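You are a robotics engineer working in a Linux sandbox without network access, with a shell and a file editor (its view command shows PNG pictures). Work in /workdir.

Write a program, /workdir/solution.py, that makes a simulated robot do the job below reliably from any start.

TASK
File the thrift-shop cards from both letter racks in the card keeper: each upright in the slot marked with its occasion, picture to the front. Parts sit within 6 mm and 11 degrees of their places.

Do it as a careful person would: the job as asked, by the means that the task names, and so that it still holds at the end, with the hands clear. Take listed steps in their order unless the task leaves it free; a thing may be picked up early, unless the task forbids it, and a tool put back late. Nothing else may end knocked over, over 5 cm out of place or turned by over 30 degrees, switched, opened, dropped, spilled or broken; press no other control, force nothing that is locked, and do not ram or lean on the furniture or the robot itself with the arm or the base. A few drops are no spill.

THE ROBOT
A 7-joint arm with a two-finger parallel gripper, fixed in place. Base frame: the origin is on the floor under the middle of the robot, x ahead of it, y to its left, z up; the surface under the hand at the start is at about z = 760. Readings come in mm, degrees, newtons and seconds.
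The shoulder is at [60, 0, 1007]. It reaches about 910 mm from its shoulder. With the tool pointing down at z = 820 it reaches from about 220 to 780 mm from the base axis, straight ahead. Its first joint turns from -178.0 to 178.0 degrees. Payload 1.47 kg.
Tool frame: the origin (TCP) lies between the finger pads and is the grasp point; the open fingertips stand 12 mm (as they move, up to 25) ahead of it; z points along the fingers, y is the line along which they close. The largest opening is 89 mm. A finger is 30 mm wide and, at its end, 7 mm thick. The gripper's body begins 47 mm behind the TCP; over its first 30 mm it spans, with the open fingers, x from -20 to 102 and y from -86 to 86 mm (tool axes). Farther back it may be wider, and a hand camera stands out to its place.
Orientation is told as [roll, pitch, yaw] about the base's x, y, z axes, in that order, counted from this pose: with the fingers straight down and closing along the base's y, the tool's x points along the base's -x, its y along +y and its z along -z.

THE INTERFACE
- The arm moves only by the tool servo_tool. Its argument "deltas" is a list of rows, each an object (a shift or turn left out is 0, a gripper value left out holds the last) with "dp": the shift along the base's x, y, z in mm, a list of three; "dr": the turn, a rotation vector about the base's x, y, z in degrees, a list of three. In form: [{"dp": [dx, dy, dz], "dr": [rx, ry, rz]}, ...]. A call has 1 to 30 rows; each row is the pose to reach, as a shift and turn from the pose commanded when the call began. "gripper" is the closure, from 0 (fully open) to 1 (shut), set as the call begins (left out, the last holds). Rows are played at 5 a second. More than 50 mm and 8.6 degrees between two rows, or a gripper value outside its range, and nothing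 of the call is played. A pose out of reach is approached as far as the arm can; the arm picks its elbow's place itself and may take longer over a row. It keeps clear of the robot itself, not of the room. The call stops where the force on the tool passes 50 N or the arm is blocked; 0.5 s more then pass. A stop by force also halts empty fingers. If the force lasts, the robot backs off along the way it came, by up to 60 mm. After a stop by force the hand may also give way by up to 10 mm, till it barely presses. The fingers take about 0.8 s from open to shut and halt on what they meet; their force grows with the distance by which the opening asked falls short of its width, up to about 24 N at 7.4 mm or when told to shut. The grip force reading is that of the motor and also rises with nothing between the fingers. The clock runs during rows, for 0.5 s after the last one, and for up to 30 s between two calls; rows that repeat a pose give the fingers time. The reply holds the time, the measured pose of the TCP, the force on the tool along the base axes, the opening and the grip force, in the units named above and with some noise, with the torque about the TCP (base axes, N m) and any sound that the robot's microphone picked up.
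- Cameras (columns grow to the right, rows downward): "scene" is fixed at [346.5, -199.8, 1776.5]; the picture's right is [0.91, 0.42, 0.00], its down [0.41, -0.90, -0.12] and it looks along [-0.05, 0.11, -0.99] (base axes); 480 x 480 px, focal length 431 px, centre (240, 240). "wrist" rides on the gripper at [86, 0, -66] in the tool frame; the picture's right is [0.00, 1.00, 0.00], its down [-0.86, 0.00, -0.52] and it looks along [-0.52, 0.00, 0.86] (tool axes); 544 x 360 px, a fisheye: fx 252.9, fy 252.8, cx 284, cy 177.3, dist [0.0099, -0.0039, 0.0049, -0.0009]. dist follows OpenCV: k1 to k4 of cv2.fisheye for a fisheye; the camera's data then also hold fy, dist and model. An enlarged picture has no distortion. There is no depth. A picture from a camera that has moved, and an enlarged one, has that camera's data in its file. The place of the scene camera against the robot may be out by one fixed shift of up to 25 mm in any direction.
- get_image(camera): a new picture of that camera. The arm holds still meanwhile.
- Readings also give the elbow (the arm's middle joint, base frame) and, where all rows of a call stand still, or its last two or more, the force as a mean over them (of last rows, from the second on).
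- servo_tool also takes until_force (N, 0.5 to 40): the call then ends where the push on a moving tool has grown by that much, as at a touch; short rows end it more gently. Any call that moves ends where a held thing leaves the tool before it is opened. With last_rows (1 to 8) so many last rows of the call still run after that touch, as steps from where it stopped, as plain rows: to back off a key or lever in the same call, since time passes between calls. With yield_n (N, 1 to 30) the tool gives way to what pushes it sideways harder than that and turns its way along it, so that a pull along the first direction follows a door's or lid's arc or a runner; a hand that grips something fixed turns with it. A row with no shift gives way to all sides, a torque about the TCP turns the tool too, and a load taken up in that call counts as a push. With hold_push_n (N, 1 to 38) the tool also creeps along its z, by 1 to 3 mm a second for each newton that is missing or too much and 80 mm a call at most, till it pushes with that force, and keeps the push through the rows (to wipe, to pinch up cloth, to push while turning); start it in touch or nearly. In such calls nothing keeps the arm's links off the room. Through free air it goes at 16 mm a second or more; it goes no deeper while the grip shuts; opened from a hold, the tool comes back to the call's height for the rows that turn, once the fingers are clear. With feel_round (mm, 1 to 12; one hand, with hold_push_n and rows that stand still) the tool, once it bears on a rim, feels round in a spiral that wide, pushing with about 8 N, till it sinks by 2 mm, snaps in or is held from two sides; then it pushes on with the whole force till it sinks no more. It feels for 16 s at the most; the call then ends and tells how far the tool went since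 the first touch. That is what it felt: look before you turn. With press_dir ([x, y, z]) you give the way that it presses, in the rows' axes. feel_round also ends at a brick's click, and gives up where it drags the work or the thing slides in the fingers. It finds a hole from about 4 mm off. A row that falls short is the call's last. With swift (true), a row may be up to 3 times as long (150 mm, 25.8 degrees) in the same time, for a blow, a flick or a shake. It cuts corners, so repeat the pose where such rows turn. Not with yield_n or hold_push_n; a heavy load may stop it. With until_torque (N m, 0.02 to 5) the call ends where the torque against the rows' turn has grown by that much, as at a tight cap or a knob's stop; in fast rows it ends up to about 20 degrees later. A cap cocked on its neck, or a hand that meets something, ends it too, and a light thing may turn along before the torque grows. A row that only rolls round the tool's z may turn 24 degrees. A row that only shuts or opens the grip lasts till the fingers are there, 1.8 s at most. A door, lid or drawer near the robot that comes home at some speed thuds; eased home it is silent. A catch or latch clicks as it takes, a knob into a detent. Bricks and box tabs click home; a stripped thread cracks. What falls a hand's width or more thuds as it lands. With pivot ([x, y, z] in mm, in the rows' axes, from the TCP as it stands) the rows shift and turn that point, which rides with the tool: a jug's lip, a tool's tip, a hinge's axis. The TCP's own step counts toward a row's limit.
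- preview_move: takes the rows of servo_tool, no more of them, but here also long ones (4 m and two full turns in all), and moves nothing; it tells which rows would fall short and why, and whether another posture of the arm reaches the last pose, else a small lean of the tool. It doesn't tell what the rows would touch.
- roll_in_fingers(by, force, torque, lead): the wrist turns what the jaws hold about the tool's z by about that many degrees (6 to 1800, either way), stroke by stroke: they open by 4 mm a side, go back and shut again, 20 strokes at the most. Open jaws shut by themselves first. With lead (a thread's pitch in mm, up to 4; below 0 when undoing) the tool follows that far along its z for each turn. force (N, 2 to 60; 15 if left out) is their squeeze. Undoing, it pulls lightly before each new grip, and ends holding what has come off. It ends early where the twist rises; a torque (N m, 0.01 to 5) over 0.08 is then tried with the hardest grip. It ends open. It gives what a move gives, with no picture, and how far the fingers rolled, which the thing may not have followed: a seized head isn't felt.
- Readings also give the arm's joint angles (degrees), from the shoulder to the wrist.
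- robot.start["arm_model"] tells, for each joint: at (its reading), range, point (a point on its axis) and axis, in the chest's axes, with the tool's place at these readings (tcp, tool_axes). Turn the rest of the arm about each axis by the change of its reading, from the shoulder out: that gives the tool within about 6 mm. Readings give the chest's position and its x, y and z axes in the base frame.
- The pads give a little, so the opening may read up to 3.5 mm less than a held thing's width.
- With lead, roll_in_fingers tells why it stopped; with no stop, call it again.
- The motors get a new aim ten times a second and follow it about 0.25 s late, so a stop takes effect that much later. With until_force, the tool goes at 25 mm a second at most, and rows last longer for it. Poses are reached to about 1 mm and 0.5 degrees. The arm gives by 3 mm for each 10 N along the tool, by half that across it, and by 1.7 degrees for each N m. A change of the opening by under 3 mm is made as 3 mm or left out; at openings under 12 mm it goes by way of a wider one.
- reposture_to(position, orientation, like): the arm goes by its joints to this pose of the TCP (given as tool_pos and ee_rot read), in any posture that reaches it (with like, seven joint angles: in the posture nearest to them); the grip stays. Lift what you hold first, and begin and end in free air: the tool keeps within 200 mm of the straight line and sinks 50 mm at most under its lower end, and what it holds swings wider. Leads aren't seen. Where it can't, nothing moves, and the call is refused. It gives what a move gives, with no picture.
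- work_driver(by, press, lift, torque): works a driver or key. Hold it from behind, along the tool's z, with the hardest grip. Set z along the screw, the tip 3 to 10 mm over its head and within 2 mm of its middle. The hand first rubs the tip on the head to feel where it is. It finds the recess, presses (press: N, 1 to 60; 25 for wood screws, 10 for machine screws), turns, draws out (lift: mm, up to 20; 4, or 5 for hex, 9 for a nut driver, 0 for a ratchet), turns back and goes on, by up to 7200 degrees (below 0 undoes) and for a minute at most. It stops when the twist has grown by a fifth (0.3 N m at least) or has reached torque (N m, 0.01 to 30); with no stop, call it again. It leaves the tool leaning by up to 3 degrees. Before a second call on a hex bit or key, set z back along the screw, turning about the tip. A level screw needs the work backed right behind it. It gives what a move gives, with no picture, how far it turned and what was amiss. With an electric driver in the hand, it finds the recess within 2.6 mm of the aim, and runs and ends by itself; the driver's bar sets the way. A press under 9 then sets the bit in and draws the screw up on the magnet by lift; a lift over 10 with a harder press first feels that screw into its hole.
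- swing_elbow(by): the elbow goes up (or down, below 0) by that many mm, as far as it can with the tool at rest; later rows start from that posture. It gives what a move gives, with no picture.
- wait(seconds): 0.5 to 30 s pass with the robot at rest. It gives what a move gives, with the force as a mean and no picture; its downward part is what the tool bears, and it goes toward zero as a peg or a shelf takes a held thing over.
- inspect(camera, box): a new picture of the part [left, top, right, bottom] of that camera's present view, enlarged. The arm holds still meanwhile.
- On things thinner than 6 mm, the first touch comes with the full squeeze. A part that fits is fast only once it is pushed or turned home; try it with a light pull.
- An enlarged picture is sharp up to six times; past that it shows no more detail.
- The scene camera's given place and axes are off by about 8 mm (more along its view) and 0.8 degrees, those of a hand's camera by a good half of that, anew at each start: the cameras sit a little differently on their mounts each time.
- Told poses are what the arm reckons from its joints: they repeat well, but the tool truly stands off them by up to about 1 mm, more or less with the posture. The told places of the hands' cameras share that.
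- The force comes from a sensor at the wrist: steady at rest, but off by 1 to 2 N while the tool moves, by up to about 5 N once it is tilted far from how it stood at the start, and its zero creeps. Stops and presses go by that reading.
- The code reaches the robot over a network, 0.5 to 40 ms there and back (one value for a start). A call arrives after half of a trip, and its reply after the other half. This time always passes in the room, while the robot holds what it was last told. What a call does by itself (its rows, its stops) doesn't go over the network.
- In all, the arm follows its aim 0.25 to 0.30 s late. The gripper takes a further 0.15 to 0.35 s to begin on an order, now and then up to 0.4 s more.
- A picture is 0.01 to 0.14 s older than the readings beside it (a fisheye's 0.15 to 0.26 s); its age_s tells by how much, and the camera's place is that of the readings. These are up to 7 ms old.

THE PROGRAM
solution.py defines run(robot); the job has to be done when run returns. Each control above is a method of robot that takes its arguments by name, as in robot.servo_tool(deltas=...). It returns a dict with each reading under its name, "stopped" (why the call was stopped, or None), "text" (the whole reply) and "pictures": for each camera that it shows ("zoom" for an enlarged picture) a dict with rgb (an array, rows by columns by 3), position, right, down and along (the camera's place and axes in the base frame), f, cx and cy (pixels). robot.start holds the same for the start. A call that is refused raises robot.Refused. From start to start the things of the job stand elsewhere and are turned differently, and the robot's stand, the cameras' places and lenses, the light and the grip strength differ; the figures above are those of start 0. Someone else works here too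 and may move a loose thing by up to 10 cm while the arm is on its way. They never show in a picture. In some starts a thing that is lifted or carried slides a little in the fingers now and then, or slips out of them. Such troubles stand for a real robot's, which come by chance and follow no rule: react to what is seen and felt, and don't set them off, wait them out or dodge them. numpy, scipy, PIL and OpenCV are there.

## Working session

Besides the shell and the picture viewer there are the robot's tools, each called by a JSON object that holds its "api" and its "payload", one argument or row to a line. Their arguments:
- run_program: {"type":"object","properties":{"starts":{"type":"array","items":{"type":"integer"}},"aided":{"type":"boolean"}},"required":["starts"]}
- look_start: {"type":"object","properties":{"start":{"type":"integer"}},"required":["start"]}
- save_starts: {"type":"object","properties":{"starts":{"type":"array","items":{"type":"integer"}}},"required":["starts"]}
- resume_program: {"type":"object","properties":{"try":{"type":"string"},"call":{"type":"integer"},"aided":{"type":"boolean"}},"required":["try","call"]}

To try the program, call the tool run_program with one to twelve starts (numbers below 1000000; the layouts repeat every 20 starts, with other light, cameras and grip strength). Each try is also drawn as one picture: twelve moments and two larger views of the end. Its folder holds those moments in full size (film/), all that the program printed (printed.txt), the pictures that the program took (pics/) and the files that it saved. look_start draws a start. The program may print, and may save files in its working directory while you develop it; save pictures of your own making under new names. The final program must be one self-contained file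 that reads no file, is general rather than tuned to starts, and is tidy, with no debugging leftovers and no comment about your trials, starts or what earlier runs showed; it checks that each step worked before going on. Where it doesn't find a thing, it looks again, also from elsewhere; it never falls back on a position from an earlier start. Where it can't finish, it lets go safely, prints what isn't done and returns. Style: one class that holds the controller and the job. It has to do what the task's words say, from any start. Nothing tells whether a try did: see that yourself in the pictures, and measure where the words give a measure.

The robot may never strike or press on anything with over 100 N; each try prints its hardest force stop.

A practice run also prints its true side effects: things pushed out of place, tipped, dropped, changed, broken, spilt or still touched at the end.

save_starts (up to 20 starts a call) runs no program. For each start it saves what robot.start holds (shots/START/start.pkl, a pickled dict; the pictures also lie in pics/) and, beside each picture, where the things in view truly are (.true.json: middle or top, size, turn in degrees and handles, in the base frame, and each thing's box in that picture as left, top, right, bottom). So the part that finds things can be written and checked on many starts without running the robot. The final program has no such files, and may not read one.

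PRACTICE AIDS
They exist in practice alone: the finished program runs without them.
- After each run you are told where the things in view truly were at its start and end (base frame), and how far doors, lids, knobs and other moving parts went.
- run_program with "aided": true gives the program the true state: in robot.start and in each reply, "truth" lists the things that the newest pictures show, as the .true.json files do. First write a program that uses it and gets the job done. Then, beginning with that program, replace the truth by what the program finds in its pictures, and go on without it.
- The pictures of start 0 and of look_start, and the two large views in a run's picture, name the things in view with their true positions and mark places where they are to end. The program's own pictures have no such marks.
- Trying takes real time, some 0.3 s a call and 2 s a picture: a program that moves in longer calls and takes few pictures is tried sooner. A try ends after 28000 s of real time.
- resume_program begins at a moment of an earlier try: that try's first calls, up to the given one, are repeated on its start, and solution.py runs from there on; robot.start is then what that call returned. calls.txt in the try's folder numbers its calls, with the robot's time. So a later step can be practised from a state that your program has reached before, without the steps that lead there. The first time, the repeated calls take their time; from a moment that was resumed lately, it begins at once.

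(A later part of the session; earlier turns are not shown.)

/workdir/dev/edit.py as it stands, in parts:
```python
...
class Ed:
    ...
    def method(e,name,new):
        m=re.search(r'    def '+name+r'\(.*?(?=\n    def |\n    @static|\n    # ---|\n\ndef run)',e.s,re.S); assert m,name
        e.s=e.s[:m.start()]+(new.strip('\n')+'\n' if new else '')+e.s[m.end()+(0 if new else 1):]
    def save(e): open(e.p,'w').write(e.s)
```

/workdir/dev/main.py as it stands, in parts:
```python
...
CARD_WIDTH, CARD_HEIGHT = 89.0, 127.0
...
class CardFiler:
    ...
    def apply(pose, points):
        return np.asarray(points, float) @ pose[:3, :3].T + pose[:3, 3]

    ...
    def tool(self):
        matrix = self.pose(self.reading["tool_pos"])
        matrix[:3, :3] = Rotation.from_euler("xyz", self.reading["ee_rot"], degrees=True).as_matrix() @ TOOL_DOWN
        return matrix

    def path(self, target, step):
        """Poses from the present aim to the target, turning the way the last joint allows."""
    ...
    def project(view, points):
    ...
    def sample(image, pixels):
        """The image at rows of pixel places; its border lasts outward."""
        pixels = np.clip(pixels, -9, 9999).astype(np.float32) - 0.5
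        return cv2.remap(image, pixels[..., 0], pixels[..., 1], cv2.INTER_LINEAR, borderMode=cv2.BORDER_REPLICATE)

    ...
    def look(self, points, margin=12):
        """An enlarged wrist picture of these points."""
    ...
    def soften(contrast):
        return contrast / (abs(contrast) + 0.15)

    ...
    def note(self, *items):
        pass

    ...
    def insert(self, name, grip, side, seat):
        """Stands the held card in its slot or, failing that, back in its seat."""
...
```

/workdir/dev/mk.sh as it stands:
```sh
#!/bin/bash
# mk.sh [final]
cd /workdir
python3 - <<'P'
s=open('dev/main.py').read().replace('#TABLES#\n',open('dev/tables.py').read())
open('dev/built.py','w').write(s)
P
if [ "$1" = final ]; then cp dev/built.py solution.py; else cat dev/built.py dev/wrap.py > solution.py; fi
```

```bash
cd /workdir; cat runs/010_start21/log.txt | cut -c1-200; ls runs/010_start21; cat runs/010_start21/printed.txt
```

```text
calib True [12, 12, 12, 12, 12, 12] [-3.42  0.41  1.2 ] [ 0.73 -0.47 -0.02] [480.0, -40.0, 776.0]
    keeper [480.78 -39.96 793.46  -0.01]
    rack [0.42 0.56 0.68 0.72 0.6  0.31] [385.62 226.75 891.96  -6.01]
    fit [-0.6  1.6 -0.5  6.2] [-0.04  0.85  0.83  0.89]
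    title halloween [0.89 0.45 0.  ]
card halloween  err [ 1.36  0.33 -0.02] -0.5
    grip 0 0
    keeper [480.49 -39.68 793.46  -0.04]
    pinch [0.44]
    foot [25.7] [85] [-2.03]
    hold [-1.49 -0.16  0.31]
    holderr [ 0.35 -0.43  0.79] 0 0.6
    depth [1.03]
    fit [ 2.1 -0.4 -0.2  0.4] [0.91 0.92]
  FILED halloween True [ 1.  -0.5] 0 [768.0, 895.0] bias None
    fit [-0.7  1.2 -0.5  6.4] [0.02 0.58 0.75 0.76]
    title thank-you [0.94 0.48 0.25]
card thank-you  err [ 0.78  1.02 -0.06] 0.5
    grip 0 0
    keeper [480.98 -39.61 793.46  -0.03]
    pinch [0.5]
    foot [25.36] [85] [-1.74]
    hold [-1.49 -0.16  0.54]
    holderr [0.29 0.37 1.09] 0 0.5
    depth [1.13]
    fit [ 2.2 -0.4 -0.   0.8] [0.74 0.92]
  FILED thank-you True [2.  0.5] 1 [768.0, 895.0] bias None
    fit [-0.8  1.2 -0.7  6. ] [0.69 0.8  0.81 0.86]
    title new home [0.92 0.68 0.75]
card new home  err [ 0.98  1.39 -0.09] 0.3
    grip 0 0
    keeper [480.63 -39.93 793.46  -0.04]
    pinch [0.45]
    foot [24.82] [91] [-1.55]
    hold [-1.54  0.68  0.46]
    holderr [0.39 0.5  1.05] 0 1.1
    depth [1.28]
    fit [ 2.8 -1.2 -0.   0.8] [0.91 0.92]
  FILED new home True [ 2.  -0.5] 1 [768.0, 895.0] bias None
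    fit [-0.6  0.8 -0.5  6.2] [-0.05  0.86  0.81  0.87]
    title christmas [0.85 0.41 0.  ]
card christmas  err [ 0.7   1.05 -0.09] 0.5
    grip 0 0
    keeper [480.64 -39.63 793.46  -0.03]
    pinch [0.43]
    foot [24.04] [83] [-4.18]
    hold [-1.8  -0.4   0.66]
    holderr [ 0.42 -0.04  1.3 ] 0 0.7
    depth [1.44]
    fit [ 3.   0.  -0.2  0.8] [0.82 0.89]
  FILED christmas True [2.  0.5] 1 [768.0, 895.0] bias None
    fit [-0.9 -0.4 -0.7  6.2] [-0.41  0.78  0.77  0.85]
    title new baby [0.93 0.7  0.  ]
card new baby  err [ 0.27 -0.29 -0.14] 0.3
    grip 0 0
    keeper [480.88 -40.05 793.46  -0.  ]
    pinch [0.46]
    foot [24.56] [81] [-4.72]
    hold [-1.87 -0.67  0.57]
    holderr [ 0.91 -0.2   1.57] 0 1.1
    depth [2.01]
    fit [ 4.5  0.  -0.3  2. ] [0.65 0.85]
  FILED new baby True [ 2.  -0.5] 2 [768.0, 895.0] bias None
    fit [-0.7  2.4 -0.5  6. ] [-0.29  0.81  0.77  0.9 ]
    title valentine [ 0.89  0.41 -3.25]
card valentine  err [ 0.51 -0.92 -0.14] 0.5
    grip 0 0
    keeper [480.98 -39.57 793.46  -0.03]
    pinch [0.4]
    foot [23.74] [83] [-3.62]
    hold [-2.29 -0.34  0.67]
    holderr [ 0.78 -0.5   1.29] 0 1.0
    depth [1.73]
    fit [ 2.1 -0.8 -0.   0.8] [0.92 0.91]
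  FILED valentine True [ 2.  -0.5] 1 [768.0, 895.0] bias None
    rack [0.5  0.61 0.67 0.67 0.35 0.02] [ 395.58 -301.52  891.96    1.99]
    fit [-0.9 -2.   0.2  6.6] [0.06 0.48 0.63 0.26]
    title wedding [0.84 0.36 1.25]
card wedding  err [ 0.43  0.41 -0.07] 0.2
    grip 0 0
    keeper [480.83 -39.97 793.46  -0.06]
    pinch [0.7]
    foot [17.15] [89] [-9.9]
    hold [1.82 0.01 0.09]
    holderr [-0.11  0.8   0.79] 0 0.3
  STOP 341.8 [526.2, 12.7, 908.2] {'until_force': 2.5} stopped in row 9: the force on the tool changed by as much as was asked; the commanded pos
    depth [22.42]
    keeper [480.95 -40.09 793.46  -0.01]
    pinch [0.72]
    foot [18.67] [90] [-8.09]
    hold [ 1.61 -0.15  0.22]
    holderr [0.52 0.05 1.49] 1 0.2
    depth [1.93]
    fit [  2.7 -10.   -0.   -2.4] [0.78 0.68]
  FILED wedding True [ 2.  -1.5] 1 [768.0, 895.0] bias None
    fit [-0.5 -2.  -0.   6. ] [0.04 0.39 0.73 0.71]
    title good luck [0.93 0.45 0.25]
card good luck  err [ 1.48 -0.52 -0.04] -0.0
    grip 0 0
    keeper [480.52 -40.34 793.46  -0.  ]
    pinch [0.81]
    foot [27.36] [89] [1.32]
    hold [-1.36 -0.37  0.07]
    holderr [ 0.46 -0.25  1.26] 0 0.3
    depth [1.9]
    fit [  2.8 -10.   -0.   -2. ] [0.61 0.85]
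  FILED good luck True [2.  0.5] 1 [768.0, 895.0] bias None
    fit [-0.7 -2.4 -0.   6. ] [-0.01  0.32  0.74  0.76]
    title birthday [0.85 0.39 1.  ]
card birthday  err [ 1.27 -0.13 -0.06] -0.0
    grip 0 0
    keeper [480.88 -40.14 793.46  -0.04]
    pinch [0.77]
    foot [36.31] [89] [10.02]
    hold [-0.63 -0.28  0.37]
    holderr [1.04 0.45 0.62] 0 0.6
    depth [1.17]
    fit [  3.1 -10.   -0.   -2.2] [0.81 0.85]
  FILED birthday True [2.  0.5] 1 [768.0, 895.0] bias None
    fit [-0.8 -2.  -0.2  6.6] [-0.06  0.42  0.73  0.4 ]
    title easter [0.89 0.36 1.  ]
card easter  err [ 0.49  0.34 -0.06] -0.2
    grip 0 0
    keeper [480.78 -39.92 793.46  -0.08]
    pinch [0.77]
    foot [24.43] [85] [-3.96]
    hold [-1.    0.22  0.28]
    holderr [0.35 0.07 1.2 ] 0 0.3
    depth [1.44]
    fit [  2.7 -10.   -0.   -2.2] [0.75 0.81]
  FILED easter True [2.  0.5] 1 [768.0, 895.0] bias None
    fit [-0.8 -2.8 -0.   5.6] [-0.12  0.34  0.81  0.59]
    title get-well [0.89 0.35 1.75]
card get-well  err [ 1.58  0.31 -0.08] -0.0
    grip 0 0
    keeper [480.94 -40.35 793.46  -0.03]
    pinch [0.72]
    foot [17.08] [64] [-20.71]
    hold [3.22 3.58 0.17]
    holderr [ 0.47 -3.2   1.79] 0 3.6
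  STOP 532.3 [495.7, 12.6, 910.2] {'until_force': 2.5} stopped in row 9: the force on the tool changed by as much as was asked; the commanded pos
    depth [23.02]
    keeper [481.21 -39.94 793.46  -0.02]
    pinch [0.68]
    foot [17.46] [70] [-16.13]
    hold [3.41 2.78 0.33]
    holderr [ 0.14 -2.91  2.01] 0 2.7
  STOP 548.9 [496.1, 12.5, 910.9] {'until_force': 2.5} stopped in row 8: the force on the tool changed by as much as was asked; the commanded pos
    depth [23.53]
    keeper [480.89 -40.16 793.46  -0.02]
    pinch [0.71]
    foot [17.44] [63] [-21.25]
    hold [3.19 3.71 0.1 ]
    holderr [ 0.5  -3.72  1.58] 0 3.7
  STOP 565.6 [496.0, 14.4, 910.2] {'until_force': 2.5} stopped in row 8: the force on the tool changed by as much as was asked; the commanded pos
    depth [23.05]
    keeper [480.73 -40.09 793.46  -0.02]
    pinch [0.75]
    foot [16.96] [59] [-23.22]
    hold [2.82 4.22 0.21]
    holderr [ 0.21 -4.17  2.63] 0 4.2
  STOP 582.3 [495.8, 10.0, 909.4] {'until_force': 2.5} stopped in row 9: the force on the tool changed by as much as was asked; the commanded pos
    depth [22.62]
    keeper [480.94 -39.92 793.46  -0.02]
    pinch [0.64]
    foot [18.4] [71] [-15.65]
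    hold [9.09 3.21 0.15]
    holderr [ 0.37 -3.03  1.44] 0 3.2
  STOP 599.0 [495.7, 17.1, 916.7] {'until_force': 2.5} stopped in row 8: the force on the tool changed by as much as was asked; the commanded pos
    depth [23.65]
    keeper [480.95 -39.87 793.46   0.  ]
    pinch [0.66]
    foot [18.26] [66] [-19.67]
    hold [8.93 3.85 0.12]
    holderr [-0.06 -3.81  1.55] 0 3.6
  STOP 615.7 [495.5, 8.8, 915.6] {'until_force': 2.5} stopped in row 9: the force on the tool changed by as much as was asked; the commanded pos
    depth [22.71]
    keeper [480.82 -39.93 793.46  -0.01]
    pinch [0.7]
    foot [19.1] [70] [-15.88]
    hold [12.99  3.69  0.11]
    holderr [ 0.13 -3.6   1.51] 0 3.6
  STOP 632.6 [503.7, -298.9, 943.7] {'until_force': 2.5} stopped in row 7: the force on the tool changed by as much as was asked; the commanded pos
    depth [25.19]
    fit [14.2  3.6 -0.3 -6.2] [0.33 0.38]
  FILED get-well True [ -63.  -307.5] 100 [788.0, 810.0] bias None
done 11
calls.txt
film
film.png
log.pkl
log.txt
moves.txt
pics
printed.txt
solution.py
All cards are filed.
```

```bash
cd /workdir; cat dev/sf.py; for s in 24 27 29 35 38 25; do echo == $s; grep -E "STOP|FILED|^card|hold \[|holderr|depth|foot" runs/010_start$s/log.txt | cut -c1-110 | awk '{printf "%s |", $0} /FILED/ {print ""}' | sed 's/  */ /g; s/stopped in row [0-9]*: the force on the tool[^|]*//g' | awk 'length>260' | cut -c1-1500; done
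```

```text
import sys,pickle,cv2,numpy as np,re
sys.path.insert(0,'dev')
# sf.py regex cols scale max run...
rx,cols,sc,mx=sys.argv[1],int(sys.argv[2]),float(sys.argv[3]),int(sys.argv[4])
ims=[]
for run in sys.argv[5:]:
    k=0
    for t,r in pickle.load(open(run+'/log.pkl','rb')):
        if re.search(rx,t) and k<mx:
            k+=1
            for c in r['pictures'].values():
                i=cv2.resize(c['rgb'][...,::-1],None,fx=sc,fy=sc,interpolation=cv2.INTER_AREA).copy(); cv2.putText(i,run.split('start')[-1]+' '+t,(5,15),0,0.45,(0,255,0),1); ims.append(i)
W=max(i.shape[1] for i in ims);rows=[]
for k in range(0,len(ims),cols):
    g=ims[k:k+cols]; H=max(i.shape[0] for i in g)
    r=np.zeros((H,W*cols,3),np.uint8)
    for j,i in enumerate(g): r[:i.shape[0],j*W:j*W+i.shape[1]]=i
    rows.append(r)
cv2.imwrite('pics/m.png',np.vstack(rows))
== 24
card get-well err [-0.49 -0.77 -0.1 ] 0.3 | foot [14.4] [85] [-5.17] | hold [-2.72 0.03 0.09] | holderr [ 0.27 -0.24 1.92] 0 0.3 | STOP 222.5 [494.2, 111.5, 895.1] {'until_force': 2.5} | depth [13.73] | foot [21.73] [85] [-6.64] | hold [-2.47 0.06 -0.12] | holderr [-0.03 -0.56 1.97] 0 0.1 | STOP 237.5 [495.0, 111.0, 928.0] {'until_force': 3} | depth [46.39] | foot [21.73] [87] [-4.56] | hold [-0.2 0.05 0.17] | holderr [ 0.28 -0.66 1.81] 0 0.3 | STOP 251.3 [496.2, 113.6, 927.1] {'until_force': 3} | depth [43.22] | foot [21.93] [88] [-6.06] | hold [ 0.32 -0.03 0.17] | holderr [ 0.26 -1.16 1.28] 0 0.2 | STOP 267.4 [495.0, 109.1, 928.3] {'until_force': 3} | depth [43.9] | foot [22.18] [87] [-6.14] | hold [0.04 0.07 0.1 ] | holderr [-0.11 -0.66 1.56] 0 0.2 | STOP 281.1 [496.9, 116.1, 926.2] {'until_force': 3} | depth [42.08] | foot [21.96] [90] [-5.56] | hold [ 3.57 0.05 -0.07] | holderr [ 0.03 -0.95 1.83] 0 0.2 | STOP 295.0 [495.1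, 107.5, 929.0] {'until_force': 3} | depth [41.35] | foot [22.08] [90] [-5.17] | hold [3.81 0.08 0.15] | holderr [ 0.15 -0.38 1.58] 0 0.2 | depth [2.22] | FILED get-well True [ -4. -310.5] 1 [790.0, 917.0] bias None |
== 27
card new home err [ 0.35 0.65 -0.07] 0.2 | foot [40.41] [91] [12.78] | hold [-2.02 0.76 0.01] | holderr [-0.04 0.08 1.23] 0 1.2 | STOP 373.9 [436.3, 376.9, 937.1] {'until_force': 3} stopped in row 6: the held thing left the tool; the comm | depth [55.07] | FILED new home True [-3.28 0.88] 2 [768.0, 895.0] bias None |
card new baby err [-0.72 -0.7 -0.12] 0.2 | foot [19.8] [51] [-25.37] | hold [ 1.83 -5.27 0.11] | holderr [0.31 4.09 2.74] 0 5.4 | STOP 454.0 [384.2, 472.1, 909.7] {'until_force': 2.5} | depth [23.83] | foot [20.28] [54] [-22.88] | hold [ 1.92 -4.87 -0.08] | holderr [-0.22 4.06 3.24] 0 4.9 | STOP 471.2 [383.5, 471.9, 910.2] {'until_force': 2.5} | depth [24.24] | foot [20.08] [57] [-21.61] | hold [ 2.01 -4.46 -0.04] | holderr [-0.42 3.36 3.5 ] 0 4.4 | STOP 489.2 [382.5, 474.1, 913.4] {'until_force': 2.5} | depth [27.34] | foot [19.93] [54] [-23.06] | hold [ 2.16 -4.89 0.08] | holderr [-0.21 2.99 3.09] 0 4.8 | STOP 506.4 [385.2, 470.4, 910.2] {'until_force': 2.5} | depth [23.99] | foot [19.8] [57] [-21.83] | hold [ 2.01 -4.46 -0.04] | holderr [-0.72 3.41 2.9 ] 0 4.5 | STOP 523.7 [380.2, 475.2, 910.7] {'until_force': 2.5} | depth [24.64] | foot [20.78] [52] [-23.57] | hold [ 4.31 -5.38 -0.02] | holderr [-0.48 4.01 3.38] 0 5.1 | STOP 540.9 [386.9, 468.9, 912.3] {'until_force': 2.5} | depth [23.95] | foot [21.94] [54] [-22.85] | hold [ 4.12 -5.1 -0.19] | holderr [-0.55 3.85 2.87] 0 5.2 | STOP 558.5 [169.3, 563.0, 929.0] {'until_force': 2.5} | depth [19.06] | FILED new baby True [-82.78 216.91] 12 [790.0, 932.0] bias None |
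== 29
card get-well err [-1. 0.18 -0.31] 0.1 | foot [17.34] [57] [-32.36] | hold [-2.64 3.97 -0.64] | holderr [-0.38 -4.08 1.48] 0 3.8 | STOP 225.4 [493.5, 109.9, 903.8] {'until_force': 2.5} | depth [22.48] | foot [17.67] [57] [-33.51] | hold [-3.13 3.9 -0.57] | holderr [-1.23 -3.55 1.7 ] 0 4.2 | STOP 241.8 [493.6, 112.6, 904.1] {'until_force': 2.5} | depth [23.26] | foot [18.49] [60] [-32.75] | hold [ 3.32 4.22 -0.42] | holderr [-0.73 -3.79 2.25] 1 4.5 | STOP 258.3 [494.1, 114.6, 910.8] {'until_force': 2.5} | depth [23.51] | foot [18.28] [60] [-23.29] | hold [ 3.08 4.19 -0.57] | holderr [-0.89 -3.66 2.5 ] 1 4.2 | STOP 274.6 [493.3, 110.0, 910.3] {'until_force': 2.5} | depth [23.26] | foot [18.47] [62] [-24.42] | hold [ 3.63 3.99 -0.52] | holderr [-0.52 -3.24 1.88] 1 4.1 | STOP 290.9 [494.7, 116.4, 912.8] {'until_force': 2.5} | depth [25.2] | foot [18.41] [60] [-28.82] | hold [ 3.08 4.2 -0.58] | holderr [-0.49 -4.36 2.56] 1 4.1 | STOP 307.4 [493.4, 108.0, 910.1] {'until_force': 2.5} | depth [23.06] | foot [18.39] [59] [-39.67] | hold [ 3.54 4.39 -0.56] | holderr [-0.26 -3.92 1.63] 1 4.4 | STOP 324.1 [475.9, -191.6, 934.6] {'until_force': 2.5} | depth [25.51] | FILED get-well True [ -14. -300.5] 12 [790.0, 931.0] bias None |
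card halloween err [-1.22 0.71 -0.28] 0.2 | STOP 358.1 [361.3, 311.1, 927.1] {'until_force': 3} stopped in row 10: the held thing left the tool; the com |card thank-you err [-0.39 2.03 -0.25] 0.3 | foot [20.68] [92] [-5.91] | hold [-1.5 0.84 -0.18] | holderr [-0.75 0.54 1.11] 0 1.0 | STOP 403.1 [464.2, 111.6, 895.5] {'until_force': 2.5} | depth [13.03] | foot [21.02] [92] [-4.57] | hold [-1.5 0.84 -0.11] | holderr [-0.28 0.76 0.82] 0 1.1 | STOP 418.9 [465.1, 112.5, 927.5] {'until_force': 3} | depth [45.03] | foot [21.24] [92] [-5.74] | hold [-1.74 0.88 -0.25] | holderr [-0.15 0.61 1.36] 0 1.0 | STOP 433.3 [463.0, 114.6, 926.5] {'until_force': 3} | depth [44.27] | foot [20.65] [92] [-5.95] | hold [-1.74 0.88 0.05] | holderr [-0.17 0.2 1.25] 0 0.9 | STOP 447.7 [464.5, 110.8, 928.0] {'until_force': 3} | depth [45.77] | foot [20.99] [91] [-5.06] | hold [-1.77 0.74 -0.27] | holderr [0.18 0.44 0.99] 0 1.0 | STOP 462.2 [463.6, 116.1, 926.3] {'until_force': 3} | depth [44.11] | foot [21.18] [96] [-2.59] | hold [ 3.5 0.71 -0.1 ] | holderr [-0.6 0.71 0.41] 0 0.9 | STOP 479.1 [464.6, 109.1, 928.4] {'until_force': 3} | depth [40.93] | foot [20.91] [95] [-3.36] | hold [ 3.47 0.57 -0.11] | holderr [-0.81 0.73 0.74] 0 0.7 | depth [1.87] | FILED thank-you True [-75. 215.5] 1 [772.0, 899.0] bias None |
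card None |card None |card thank-you err [-0.36 0.91 -0.52] 0.2 | foot [17.05] [94] [-7.72] | hold [4.9 0.25 0.15] | holderr [0.24 0.34 0.9 ] 0 0.2 | STOP 743.8 [465.3, 113.7, 927.0] {'until_force': 3} | depth [38.13] | foot [17.22] [94] [-8.86] | hold [ 4.66 0.29 -0. ] | holderr [-0.11 0.91 1.85] 0 0.3 | STOP 758.5 [464.8, 112.5, 927.4] {'until_force': 3} | depth [38.78] | foot [18.65] [94] [-6.86] | hold [ 5.15 0.22 -0.01] | holderr [0.09 0.27 1.46] 0 0.2 | STOP 773.3 [464.3, 114.9, 926.7] {'until_force': 3} | depth [37.59] | foot [17.24] [95] [-8.89] | hold [ 5.42 0.32 -0.2 ] | holderr [-0.71 0.37 1.08] 0 0.4 | STOP 788.0 [464.3, 110.7, 928.1] {'until_force': 3} | depth [38.71] | foot [17.38] [94] [-9.14] | hold [ 4.9 0.25 -0.29] | holderr [-0.8 0.14 1.6 ] 0 0.4 | STOP 802.7 [464.4, 116.2, 926.2] {'until_force': 3} | depth [37.33] | foot [16.38] [95] [-9.28] | hold [ 5.18 0.35 -0.14] | holderr [-0.54 0.94 1.23] 0 0.5 | STOP 817.4 [464.5, 108.8, 928.6] {'until_force': 3} | depth [39.46] | foot [17.11] [95] [-9.2] | hold [ 5.18 0.35 -0.14] | holderr [-0.24 0.54 1.33] 0 0.4 | depth [2.5] | FILED thank-you True [-75. 216.5] 1 [772.0, 899.0] bias None |
card None |card None |card None |card None |card None |card thank-you err [-1.27 2.19 -0.55] 0.0 | foot [15.27] [95] [-10.66] | hold [-1.88 1.32 -0.27] | holderr [0.03 1.41 1.33] 0 1.4 | STOP 936.0 [464.3, 112.3, 927.5] {'until_force': 3} | depth [45.41] | foot [16.56] [94] [-8.94] | hold [-1.91 1.18 -0.21] | holderr [-0.28 1.63 1.46] 0 1.3 | STOP 950.4 [463.7, 112.8, 927.4] {'until_force': 3} | depth [45.35] | foot [16.62] [95] [-8.73] | hold [-1.64 1.29 -0.2 ] | holderr [-0.46 1.06 0.78] 0 1.6 | STOP 964.9 [464.3, 114.5, 926.4] {'until_force': 3} | depth [44.07] | foot [15.5] [94] [-10.25] | hold [-1.91 1.18 -0.14] | holderr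 [-0.42 1.34 1.06] 0 1.3 | STOP 979.3 [463.7, 110.1, 928.3] {'until_force': 3} | depth [46.25] | foot [17.85] [94] [-7.75] | hold [-1.91 1.19 -0.22] | holderr [-0.18 0.93 0.94] 0 1.2 | STOP 993.7 [463.5, 116.8, 925.9] {'until_force': 3} | depth [43.85] | foot [17.14] [94] [-9.35] | hold [-2.16 1.22 -0.36] | holderr [-0.01 1.28 1.19] 0 1.1 | STOP 1008.0 [464.6, 108.5, 928.8] {'until_force': 3} | depth [46.99] | foot [17.29] [95] [-8.45] | hold [-1.88 1.32 -0.27] | holderr [-0.33 1.59 0.92] 0 1.2 | STOP 1027.4 [387.2, 329.6, 905.7] {'until_force': 2.5} | depth [20.58] | FILED thank-you True [-70. 210.5] 14 [772.0, 916.0] bias None |
card None | STOP 1059.7 [665.8, 347.2, 1070.6] {'gripper': 0.0} None | STOP 1060.4 [665.6, 348.0, 1070.4] {'gripper': 0.0} None | STOP 1061.2 [665.6, 349.0, 1070.3] {'gripper': 0.0} None | STOP 1062.0 [660.3, 349.6, 1071.4] {'gripper': 0.0} None | STOP 1062.8 [655.7, 350.2, 1071.7] {'gripper': 0.0} None | STOP 1063.5 [652.1, 351.3, 1071.3] {'gripper': 0.0} None | STOP 1064.7 [597.6, 362.2, 1074.3] {'gripper': 0.0} None | STOP 1065.6 [584.0, 363.9, 1074.8] {'gripper': 0.0} None | STOP 1066.6 [572.3, 365.6, 1075.6] {'gripper': 0.0} None |card None |
== 35
card thank-you err [ 0.16 0.43 -0.13] -0.1 | foot [41.77] [88] [13.64] | hold [-1.63 0.3 0.25] | holderr [0.33 0.5 0.73] 0 0.3 | STOP 327.8 [414.4, 62.9, 1057.5] {} stopped in row 5: the held thing left the tool; the commanded pose is no | depth [175.12] | FILED thank-you False [-20. 65.5] 90 [792.0, 872.0] bias None |
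== 38
card easter err [-0.21 0.12 -0.31] 0.2 | foot [38.42] [85] [11.83] | hold [-1.98 0.11 -0.05] | holderr [-0.14 0.66 0.98] 0 0.3 | STOP 203.5 [352.2, 292.9, 904.8] {'until_force': 2.5} | depth [22.92] | foot [38.32] [84] [10.57] | hold [-1.77 0.27 -0.12] | holderr [-0.3 0.69 0.57] 0 0.2 | depth [1.41] | FILED easter True [-5.61 0.17] 6 [768.0, 894.0] bias None |
== 25
```

```bash
cd /workdir; python3 dev/sf.py "find_foot (get-well|wedding|easter)" 6 0.6 12 runs/010_start21
```

```text
(no output)
```

View /workdir/pics/m.png

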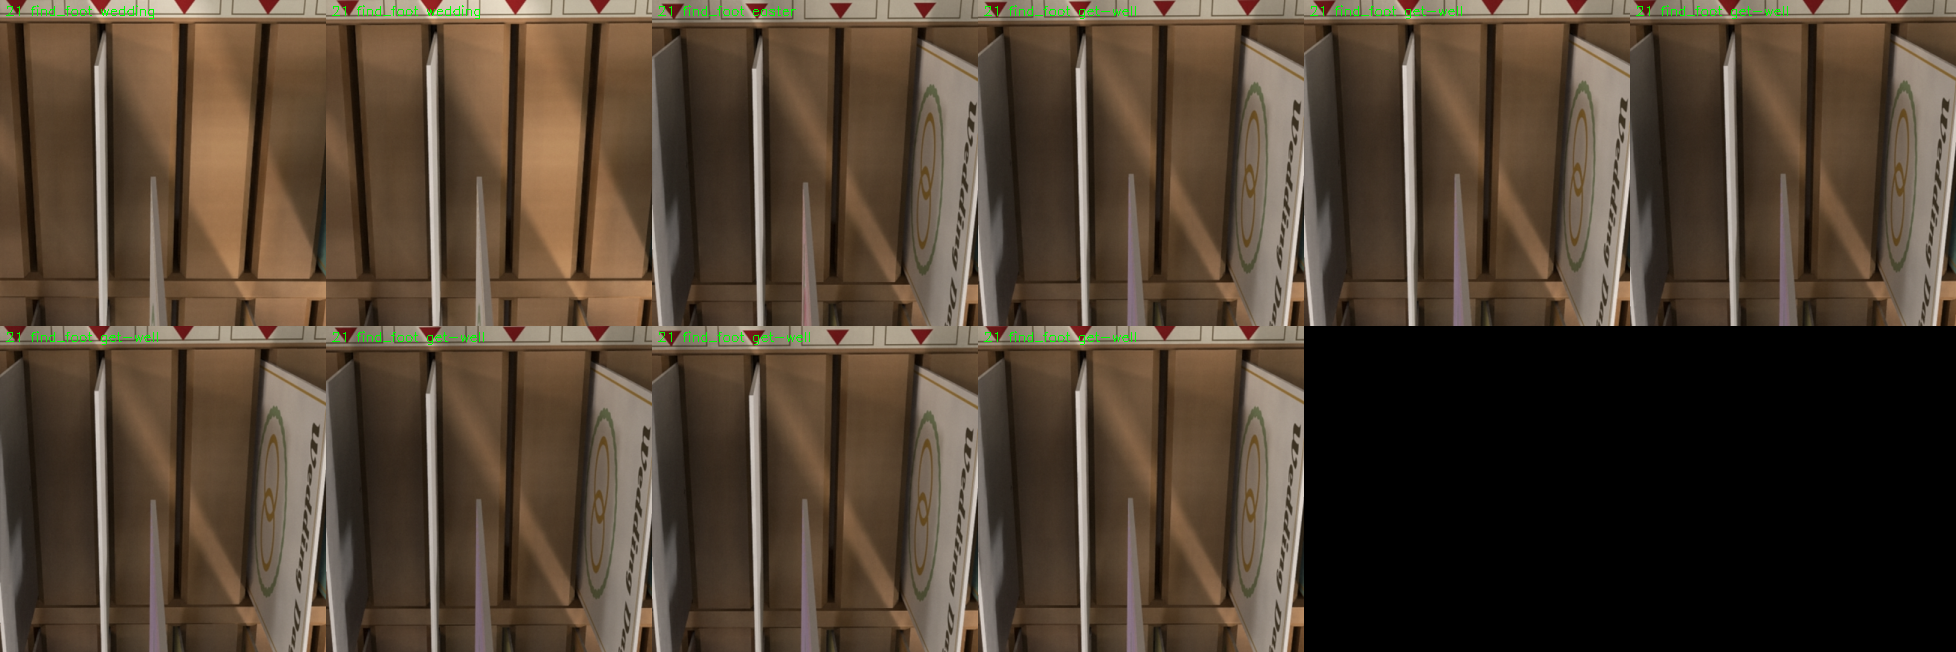

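```bash
cd /workdir; for s in 24 29; do echo == $s; grep -E "STOP|FILED|^card|depth|hold \[" runs/010_start$s/log.txt | cut -c1-150 | head -26; done; grep FILED runs/010_start25/log.txt
```

```text
== 24
card wedding  err [ 0.07 -1.12 -0.01] 0.3
    hold [ 3.36 -0.11  0.01]
    depth [1.96]
  FILED wedding True [ 2.  -0.5] 1 [768.0, 895.0] bias None
card good luck  err [-0.41 -1.18 -0.04] 0.4
    hold [-1.92 -0.15  0.19]
    depth [2.23]
  FILED good luck True [ 2.  -1.5] 1 [768.0, 895.0] bias None
card birthday  err [-0.21 -2.08 -0.07] 0.4
    hold [-2.9  -0.26  0.13]
    depth [2.31]
  FILED birthday True [ 1.  -0.5] 0 [768.0, 895.0] bias None
card easter  err [-0.48 -0.58 -0.07] 0.4
  STOP 184.8 [480.2, 94.4, 1060.1] {} stopped in row 10: the held thing left the tool; the commanded pose is now the measured on
  FILED easter True [105.   94.5] 29 [792.0, 904.0] bias None
card get-well  err [-0.49 -0.77 -0.1 ] 0.3
    hold [-2.72  0.03  0.09]
  STOP 222.5 [494.2, 111.5, 895.1] {'until_force': 2.5} stopped in row 13: the force on the tool changed by as much as was asked; the commanded po
    depth [13.73]
    hold [-2.47  0.06 -0.12]
  STOP 237.5 [495.0, 111.0, 928.0] {'until_force': 3} stopped in row 9: the force on the tool changed by as much as was asked; the commanded pos
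    depth [46.39]
    hold [-0.2   0.05  0.17]
  STOP 251.3 [496.2, 113.6, 927.1] {'until_force': 3} stopped in row 9: the force on the tool changed by as much as was asked; the commanded pos
    depth [43.22]
    hold [ 0.32 -0.03  0.17]
== 29
card wedding  err [-0.91 -0.43 -0.22] -0.3
    hold [-2.01  0.22 -0.32]
    depth [1.74]
  FILED wedding True [ 1.  -0.5] 0 [768.0, 895.0] bias None
card good luck  err [-0.55 -0.95 -0.22] -0.0
    hold [ 5.63 -0.16 -0.43]
    depth [1.7]
  FILED good luck True [ 1.  -0.5] 0 [768.0, 895.0] bias None
card birthday  err [ 0.18 -0.65 -0.22] -0.5
    hold [-1.94 -0.06 -0.36]
    depth [1.18]
  FILED birthday True [ 1.  -0.5] 0 [768.0, 895.0] bias None
card easter  err [-0.99  0.03 -0.25] -0.4
  STOP 188.4 [478.5, 94.8, 1060.1] {} stopped in row 10: the held thing left the tool; the commanded pose is now the measured on
  FILED easter True [44.  91.5] 28 [792.0, 905.0] bias None
card get-well  err [-1.    0.18 -0.31] 0.1
    hold [-2.64  3.97 -0.64]
  STOP 225.4 [493.5, 109.9, 903.8] {'until_force': 2.5} stopped in row 9: the force on the tool changed by as much as was asked; the commanded pos
    depth [22.48]
    hold [-3.13  3.9  -0.57]
  STOP 241.8 [493.6, 112.6, 904.1] {'until_force': 2.5} stopped in row 8: the force on the tool changed by as much as was asked; the commanded pos
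    depth [23.26]
    hold [ 3.32  4.22 -0.42]
  STOP 258.3 [494.1, 114.6, 910.8] {'until_force': 2.5} stopped in row 8: the force on the tool changed by as much as was asked; the commanded pos
    depth [23.51]
    hold [ 3.08  4.19 -0.57]
  FILED halloween True [ 1.  -0.5] 1 [768.0, 895.0] bias None
  FILED thank-you True [ 1.  -0.5] 1 [768.0, 895.0] bias None
  FILED new home True [ 2.  -0.5] 1 [768.0, 895.0] bias None
  FILED christmas True [1.  0.5] 0 [768.0, 895.0] bias None
  FILED new baby True [ 1.  -0.5] 0 [768.0, 895.0] bias None
  FILED valentine True [2.  0.5] 1 [768.0, 895.0] bias None
  FILED wedding True [ 2.  -0.5] 1 [768.0, 895.0] bias None
  FILED good luck True [1.  0.5] 0 [768.0, 895.0] bias None
  FILED birthday True [1.  0.5] 0 [768.0, 895.0] bias None
  FILED easter True [-5.   0.5] 5 [768.0, 895.0] bias None
  FILED get-well True [-5.  -1.5] 6 [768.0, 894.0] bias None
```

```bash
cd /workdir; cat dev/off.py dev/thold2.py dev/edit.py
for r in runs/0{05,06,07,08,09,10}*; do grep -H "left the tool" $r/moves.txt 2>/dev/null | cut -c1-110; done
```

```text
import sys,pickle,glob; sys.path.insert(0,'dev')
from built import *
np.set_printoptions(precision=2,suppress=True,linewidth=200)
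class Rb:
    def __init__(s,n): s.start=pickle.load(open(f'shots/{int(n)%20}/start.pkl','rb'))
class Off(CardFiler):
    def __init__(s,run):
        CardFiler.__init__(s,Rb(run.split('start')[-1])); s.L=pickle.load(open(run+'/log.pkl','rb')); s.notes=[]; s.run_=run
    def at(s,i):
        s.i=i; t,r=s.L[i]; s.mount_error=r['err']; s.keeper=r['keeper']; s._tool=r['tool']; s.notes=[]; return r
    def tool(s): return getattr(s,'_tool',None) if hasattr(s,'_tool') else CardFiler.tool(s)
    def v(s,i): return s.view(s.L[i][1]['pictures']['zoom'],s.L[i][1]['err'])
    def look(s,*a,**k): s.i+=1; return s.v(s.i-1)
    def note(s,*a): s.notes.append(a)
    def idx(s,tag): return [i for i,(t,r) in enumerate(s.L) if t.startswith(tag)]
    def truth(s,i): return {t['name']:t for t in (s.L[i][1]['truth'] or [])}
from off import *
for run in sys.argv[1:]:
    f=Off(run); E=[]; none=0
    for i in f.idx('find_pinch'):
        r=f.at(i); a=f.L[i+1][1]['args']; grip=np.linalg.inv(a['card'])@r['tool']
        h=f.measure_hold(grip,a['side']); name=f.L[i][0][11:]
        t={**f.truth(i+1),**f.truth(i)}.get(f'small {name} card')
        if h is None: none+=1; print(name,f.notes); continue
        c=f.tool()@np.linalg.inv(h); E.append([f.notes[0][1],f.notes[1][1],*f.notes[2][1],*((f.apply(c,(0,0,63.5))-t['centre'])@c[:3,:3] if t else [0,0,0])])
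    E=np.array(E); print(run[5:],len(E),none,'min',E.min(0),'max',E.max(0))
import re
class Ed:
    def __init__(e,p='/workdir/dev/main.py'): e.p=p; e.s=open(p).read()
    def sub(e,a,b):
        assert e.s.count(a)==1,(e.s.count(a),a); e.s=e.s.replace(a,b)
    def method(e,name,new):
        m=re.search(r'    def '+name+r'\(.*?(?=\n    def |\n    @static|\n    # ---|\n\ndef run)',e.s,re.S); assert m,name
        e.s=e.s[:m.start()]+(new.strip('\n')+'\n' if new else '')+e.s[m.end()+(0 if new else 1):]
    def save(e): open(e.p,'w').write(e.s)
runs/009_start3/moves.txt:313.6 10 {} [479.3, -24.1, 1065.9] [0.2, 0.0, 90.2] err [0.38 0.08 0.18] [-0.2   0. 
runs/010_start24/moves.txt:184.8 10 {} [480.2, 94.4, 1060.1] [-0.1, 0.0, -89.6] err [ 0.76 -0.   -0.02] [ 0.1 
runs/010_start27/moves.txt:373.9 11 {'until_force': 3} [436.3, 376.9, 937.1] [0.0, -0.7, 135.1] err [ -0.42   
runs/010_start29/moves.txt:188.4 10 {} [478.5, 94.8, 1060.1] [0.0, 0.0, -89.8] err [ 0.21 -0.06 -0.14] [ 0.   
runs/010_start29/moves.txt:358.1 11 {'until_force': 3} [361.3, 311.1, 927.1] [-0.1, 0.3, 118.4] err [ 0.11  0.
runs/010_start31/moves.txt:417.8 11 {'until_force': 3} [574.3, 121.0, 944.7] [-0.1, 0.0, -44.8] err [-0.04 -0.
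runs/010_start35/moves.txt:327.8 5 {} [414.4, 62.9, 1057.5] [-0.1, -0.5, 90.0] err [-0.19  1.06  0.88] [ 0.35 
```

```bash
cd /workdir; cat > /tmp/e.py <<'E'
import sys; sys.path.insert(0,'dev')
from edit import Ed
e=Ed()
e.method('find_foot','''
    def find_foot(self, card, side):
        """Where the held card's side edge ends against the keeper's wood, or None."""
        corner = self.apply(card, (0, side * CARD_WIDTH / 2, 0))
        sight = corner - (self.tool() @ self.mount @ self.mount_error)[:3, 3]
        along = sight * (sight @ card[:3, 2]) / (sight @ sight) - card[:3, 2]
        line = corner + np.linspace(-22, 22, 177)[:, None] * along / np.linalg.norm(along)
        view = self.look(line, margin=15)
        grid = line[:, None] + np.arange(-5, 5.1, 0.15)[:, None] * card[:3, 0]
        cool = cv2.blur(self.sample(view["cool"], self.project(view, grid)), (3, 3))
        cool -= np.percentile(cool, 30, axis=1, keepdims=True)
        peaks = cool[:, 12:-12].max(1)
        level = (np.percentile(peaks[:40], 25) + np.median(peaks[-12:])) / 2
        run = np.cumsum(self.soften(peaks - min(level, 0.22)))
        end = np.argmax(run)
        self.note("foot", run.max(), end, level)
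        if run.max() < 5 or not 16 < end < 165:
            return None
        weight = np.clip(cool[end - 12:end].mean(0) - peaks[end - 12:end].mean() / 2, 0, None)[12:-12]
        return weight @ grid[end, 12:-12] / weight.sum(), view
''')
e.save()
E
python3 /tmp/e.py; bash dev/mk.sh; python3 dev/thold2.py runs/009* runs/010*
```

```text
009_start10 11 0 min [ 0.51 50.91 -1.55 -0.15 -0.38 -0.19 -0.6  -0.08] max [ 0.76 60.66 -0.42  0.64 -0.09  0.74  0.4   1.58]
009_start16 29 0 min [ 0.52 55.67 -2.66 -0.41 -0.37 -1.17 -0.53 -4.11] max [ 0.71 67.35  3.49  0.49  0.01 -0.    2.15  2.26]
009_start2 11 0 min [ 0.51 48.38 -3.   -0.87  0.05 -0.4  -2.05  1.23] max [ 1.23 63.1  -1.53  0.72  0.47  0.9   0.63  2.37]
009_start3 10 0 min [ 0.53 53.15 -1.92 -0.37 -0.66 -0.72 -0.03 -0.33] max [ 0.77 65.56  6.8   0.66  0.1   0.24  1.38  1.46]
009_start6 12 0 min [ 0.53 45.71 -2.48 -0.33 -0.44 -1.11 -1.18  0.88] max [ 0.77 74.93 22.04  0.43  0.16  0.19 -0.48  1.72]
009_start8 11 0 min [ 0.54 51.18 -2.45 -0.51 -0.04 -0.91 -1.36 -0.51] max [ 0.81 58.99  8.66  0.25  0.1   0.21 -0.77  2.03]
010_start21 18 0 min [ 0.4  45.84 -2.31 -0.74  0.14  0.08 -0.44  0.67] max [ 0.81 63.95 13.73  0.69  0.53  1.04  0.61  1.81]
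get-well [('pinch', np.float64(0.8991568684577942)), ('foot', np.float32(80.69925), np.int64(168), np.float32(0.24136527))]
010_start24 15 1 min [ 0.39 52.85 -2.95 -0.37 -0.14 -0.17 -1.35  0.83] max [ 0.91 66.45 20.67  0.27  0.38  0.89  0.35  2.69]
010_start25 11 0 min [ 0.36 45.08 -2.27 -0.37 -0.42 -0.69 -0.59  0.47] max [ 0.84 64.68 -0.53  0.7   0.19  0.64  0.72  1.77]
010_start27 17 0 min [ 0.44 50.82 -2.69 -0.68  0.01 -0.51 -1.39  1.28] max [ 0.85 64.96  5.43  0.7   0.46  0.61  0.26  2.65]
get-well [('pinch', np.float64(0.9566959738731384)), ('foot', np.float32(112.89774), np.int64(174), np.float32(0.5278574))]
get-well [('pinch', np.float64(0.9001187682151794)), ('foot', np.float32(115.37365), np.int64(176), np.float32(0.5357472))]
get-well [('pinch', np.float64(0.8384986519813538)), ('foot', np.float32(115.97014), np.int64(176), np.float32(0.5339449))]
get-well [('pinch', np.float64(0.8038119673728943)), ('foot', np.float32(115.54343), np.int64(176), np.float32(0.52518415))]
get-well [('pinch', np.float64(0.8704386949539185)), ('foot', np.float32(116.24076), np.int64(176), np.float32(0.5348146))]
get-well [('pinch', np.float64(0.8697192668914795)), ('foot', np.float32(115.17419), np.int64(176), np.float32(0.533811))]
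get-well [('pinch', np.float64(0.8363504409790039)), ('foot', np.float32(110.594246), np.int64(176), np.float32(0.53797996))]
010_start29 28 7 min [ 0.41 49.76 -2.17 -0.18 -0.5  -1.12 -0.95  0.14] max [ 0.93 59.88  5.59  1.39 -0.07  0.04  1.7   1.86]
010_start31 12 0 min [ 0.38 40.43 -1.17 -0.14  0.23  0.3  -2.15 -0.77] max [ 0.8  65.3  18.42  0.52  0.6   1.46 -1.04  0.56]
valentine [('pinch', np.float64(0.03830099105834961)), ('foot', np.float32(51.292362), np.int64(68), np.float32(0.34344262))]
010_start32 10 1 min [ 0.42 47.2  -1.84 -0.55 -0.14 -0.5  -1.1  -0.72] max [ 0.85 77.51 16.28  0.49  0.29  0.49  0.22  1.74]
010_start33 11 0 min [ 0.35 50.51 -1.86 -0.49 -0.16 -0.18 -1.53 -0.02] max [ 0.92 61.03 -0.15  0.67  0.22  0.63  0.1   0.99]
010_start35 11 0 min [ 0.42 52.95 -1.92 -0.34  0.03 -0.34 -0.3  -0.03] max [ 0.97 63.47  6.32  0.49  0.23  0.51  0.69  1.58]
010_start37 11 0 min [ 0.42 43.25 -1.54 -0.36 -0.09 -0.6  -0.19 -0.17] max [ 0.82 61.86 -0.19  0.76  0.57  0.82  1.58  0.84]
010_start38 12 0 min [ 0.32 50.95 -2.91 -0.28 -0.14 -0.32 -0.65  0.39] max [ 0.86 59.34 -0.61  0.61  0.49  0.95  0.99  1.91]
010_start39 11 0 min [ 0.41 39.59 -1.05 -1.06 -0.49 -0.96 -0.26 -2.61] max [ 0.86 66.86  2.83  0.68 -0.08  0.13  0.9   0.43]
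```

```bash
cd /workdir; python3 dev/sf.py "look_at_card easter" 3 0.7 3 runs/010_start24 runs/010_start29; cp pics/m.png pics/m1.png; ls runs/010_start35/film; cat runs/010_start24/calls.txt | sed -n 1,5p; grep -n -B3 -A3 "left the tool" runs/010_start24/moves.txt runs/010_start29/moves.txt runs/010_start35/moves.txt runs/009_start3/moves.txt | cut -c1-90
```

```text
00_0s.png
01_29s.png
02_67s.png
03_92s.png
04_117s.png
05_152s.png
06_203s.png
07_253s.png
08_316s.png
09_394s.png
10_512s.png
11_610s.png
1 1.4 s servo_tool
2 11.7 s servo_tool
3 11.8 s inspect
4 14.0 s servo_tool
5 14.0 s inspect
runs/010_start24/moves.txt-75-178.1 4 {'gripper': 1.0} [460.0, -202.2, 900.0] [-0.1, 0.2, 
runs/010_start24/moves.txt-76-180.8 11 {'until_force': 3} [459.6, -202.1, 944.5] [-0.1, 0.
runs/010_start24/moves.txt-77-182.4 5 {} [459.9, -202.1, 1059.8] [-0.1, 0.2, -84.4] err [0
runs/010_start24/moves.txt:78:184.8 10 {} [480.2, 94.4, 1060.1] [-0.1, 0.0, -89.6] err [ 0
runs/010_start24/moves.txt-79-186.6 4 {'gripper': 0.8539325842696629} [480.2, 94.2, 1060.0
runs/010_start24/moves.txt-80-188.8 8 {} [480.1, 94.4, 1105.0] [-0.2, 0.0, -89.6] err [ 0.
runs/010_start24/moves.txt-81-190.7 7 {'gripper': 0.797752808988764} [405.2, -19.0, 985.2]
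--
runs/010_start29/moves.txt-75-181.5 4 {'gripper': 1.0} [445.6, -196.3, 899.7] [0.1, 0.1, -
runs/010_start29/moves.txt-76-184.3 11 {'until_force': 3} [445.2, -196.4, 944.8] [0.1, 0.1
runs/010_start29/moves.txt-77-185.8 5 {} [445.7, -196.2, 1060.0] [0.1, 0.1, -82.5] err [-0
runs/010_start29/moves.txt:78:188.4 10 {} [478.5, 94.8, 1060.1] [0.0, 0.0, -89.8] err [ 0.
runs/010_start29/moves.txt-79-190.2 4 {'gripper': 0.8539325842696629} [478.5, 94.7, 1060.0
runs/010_start29/moves.txt-80-192.3 8 {} [478.0, 94.6, 1104.9] [0.0, 0.0, -89.8] err [-0.2
runs/010_start29/moves.txt-81-194.3 7 {'gripper': 0.797752808988764} [402.9, -17.8, 984.9]
--
runs/010_start29/moves.txt-155-352.4 11 {'until_force': 3} [371.7, 316.6, 881.2] [0.1, 0.3
runs/010_start29/moves.txt-156-353.9 5 {} [361.5, 311.3, 882.3] [0.0, 0.3, 118.5] err [ 0.
runs/010_start29/moves.txt-157-355.9 4 {'gripper': 1.0} [361.4, 311.3, 882.2] [0.0, 0.3, 1
runs/010_start29/moves.txt:158:358.1 11 {'until_force': 3} [361.3, 311.1, 927.1] [-0.1, 0.
runs/010_start29/moves.txt-159-359.9 4 {'gripper': 0.8539325842696629} [361.3, 311.1, 927.
runs/010_start29/moves.txt-160-362.0 8 {} [361.1, 311.1, 972.0] [0.0, 0.3, 118.4] err [-0.
runs/010_start29/moves.txt-161-363.1 3 {} [360.9, 311.3, 982.3] [0.0, 0.3, 118.4] err [-0.
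--
runs/010_start35/moves.txt-136-322.6 6 {} [326.0, 274.7, 1059.6] [-0.3, -0.1, 105.9] err [
runs/010_start35/moves.txt-137-325.2 10 {} [430.1, -25.5, 1059.6] [0.0, -0.3, 90.3] err [0
runs/010_start35/moves.txt-138-326.5 3 {} [430.1, -25.4, 1058.7] [0.0, -0.3, 90.4] err [ 0
runs/010_start35/moves.txt:139:327.8 5 {} [414.4, 62.9, 1057.5] [-0.1, -0.5, 90.0] err [-0
runs/010_start35/moves.txt-140-328.9 3 {} [414.3, 62.8, 1072.7] [-0.2, -0.6, 89.9] err [ 0
runs/010_start35/moves.txt-141-330.9 4 {'gripper': 0.8539325842696629} [414.3, 62.8, 1072.
runs/010_start35/moves.txt-142-333.0 8 {} [414.6, 62.7, 1117.5] [-0.2, -0.6, 89.9] err [ 0
--
runs/009_start3/moves.txt-133-307.2 4 {'gripper': 1.0} [375.8, 274.9, 893.8] [-0.2, -0.2, 
runs/009_start3/moves.txt-134-309.7 10 {'until_force': 3} [376.0, 274.7, 934.0] [-0.2, -0.
runs/009_start3/moves.txt-135-311.4 6 {} [376.0, 274.7, 1066.0] [-0.1, -0.2, 103.0] err [0
runs/009_start3/moves.txt:136:313.6 10 {} [479.3, -24.1, 1065.9] [0.2, 0.0, 90.2] err [0.3
runs/009_start3/moves.txt-137-315.3 4 {'gripper': 0.8539325842696629} [479.4, -24.2, 1065.
runs/009_start3/moves.txt-138-317.3 7 {} [479.0, -24.1, 1106.1] [0.2, 0.0, 90.2] err [-0. 
runs/009_start3/moves.txt-139-319.2 7 {'gripper': 0.797752808988764} [464.0, 88.6, 985.0] 
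```

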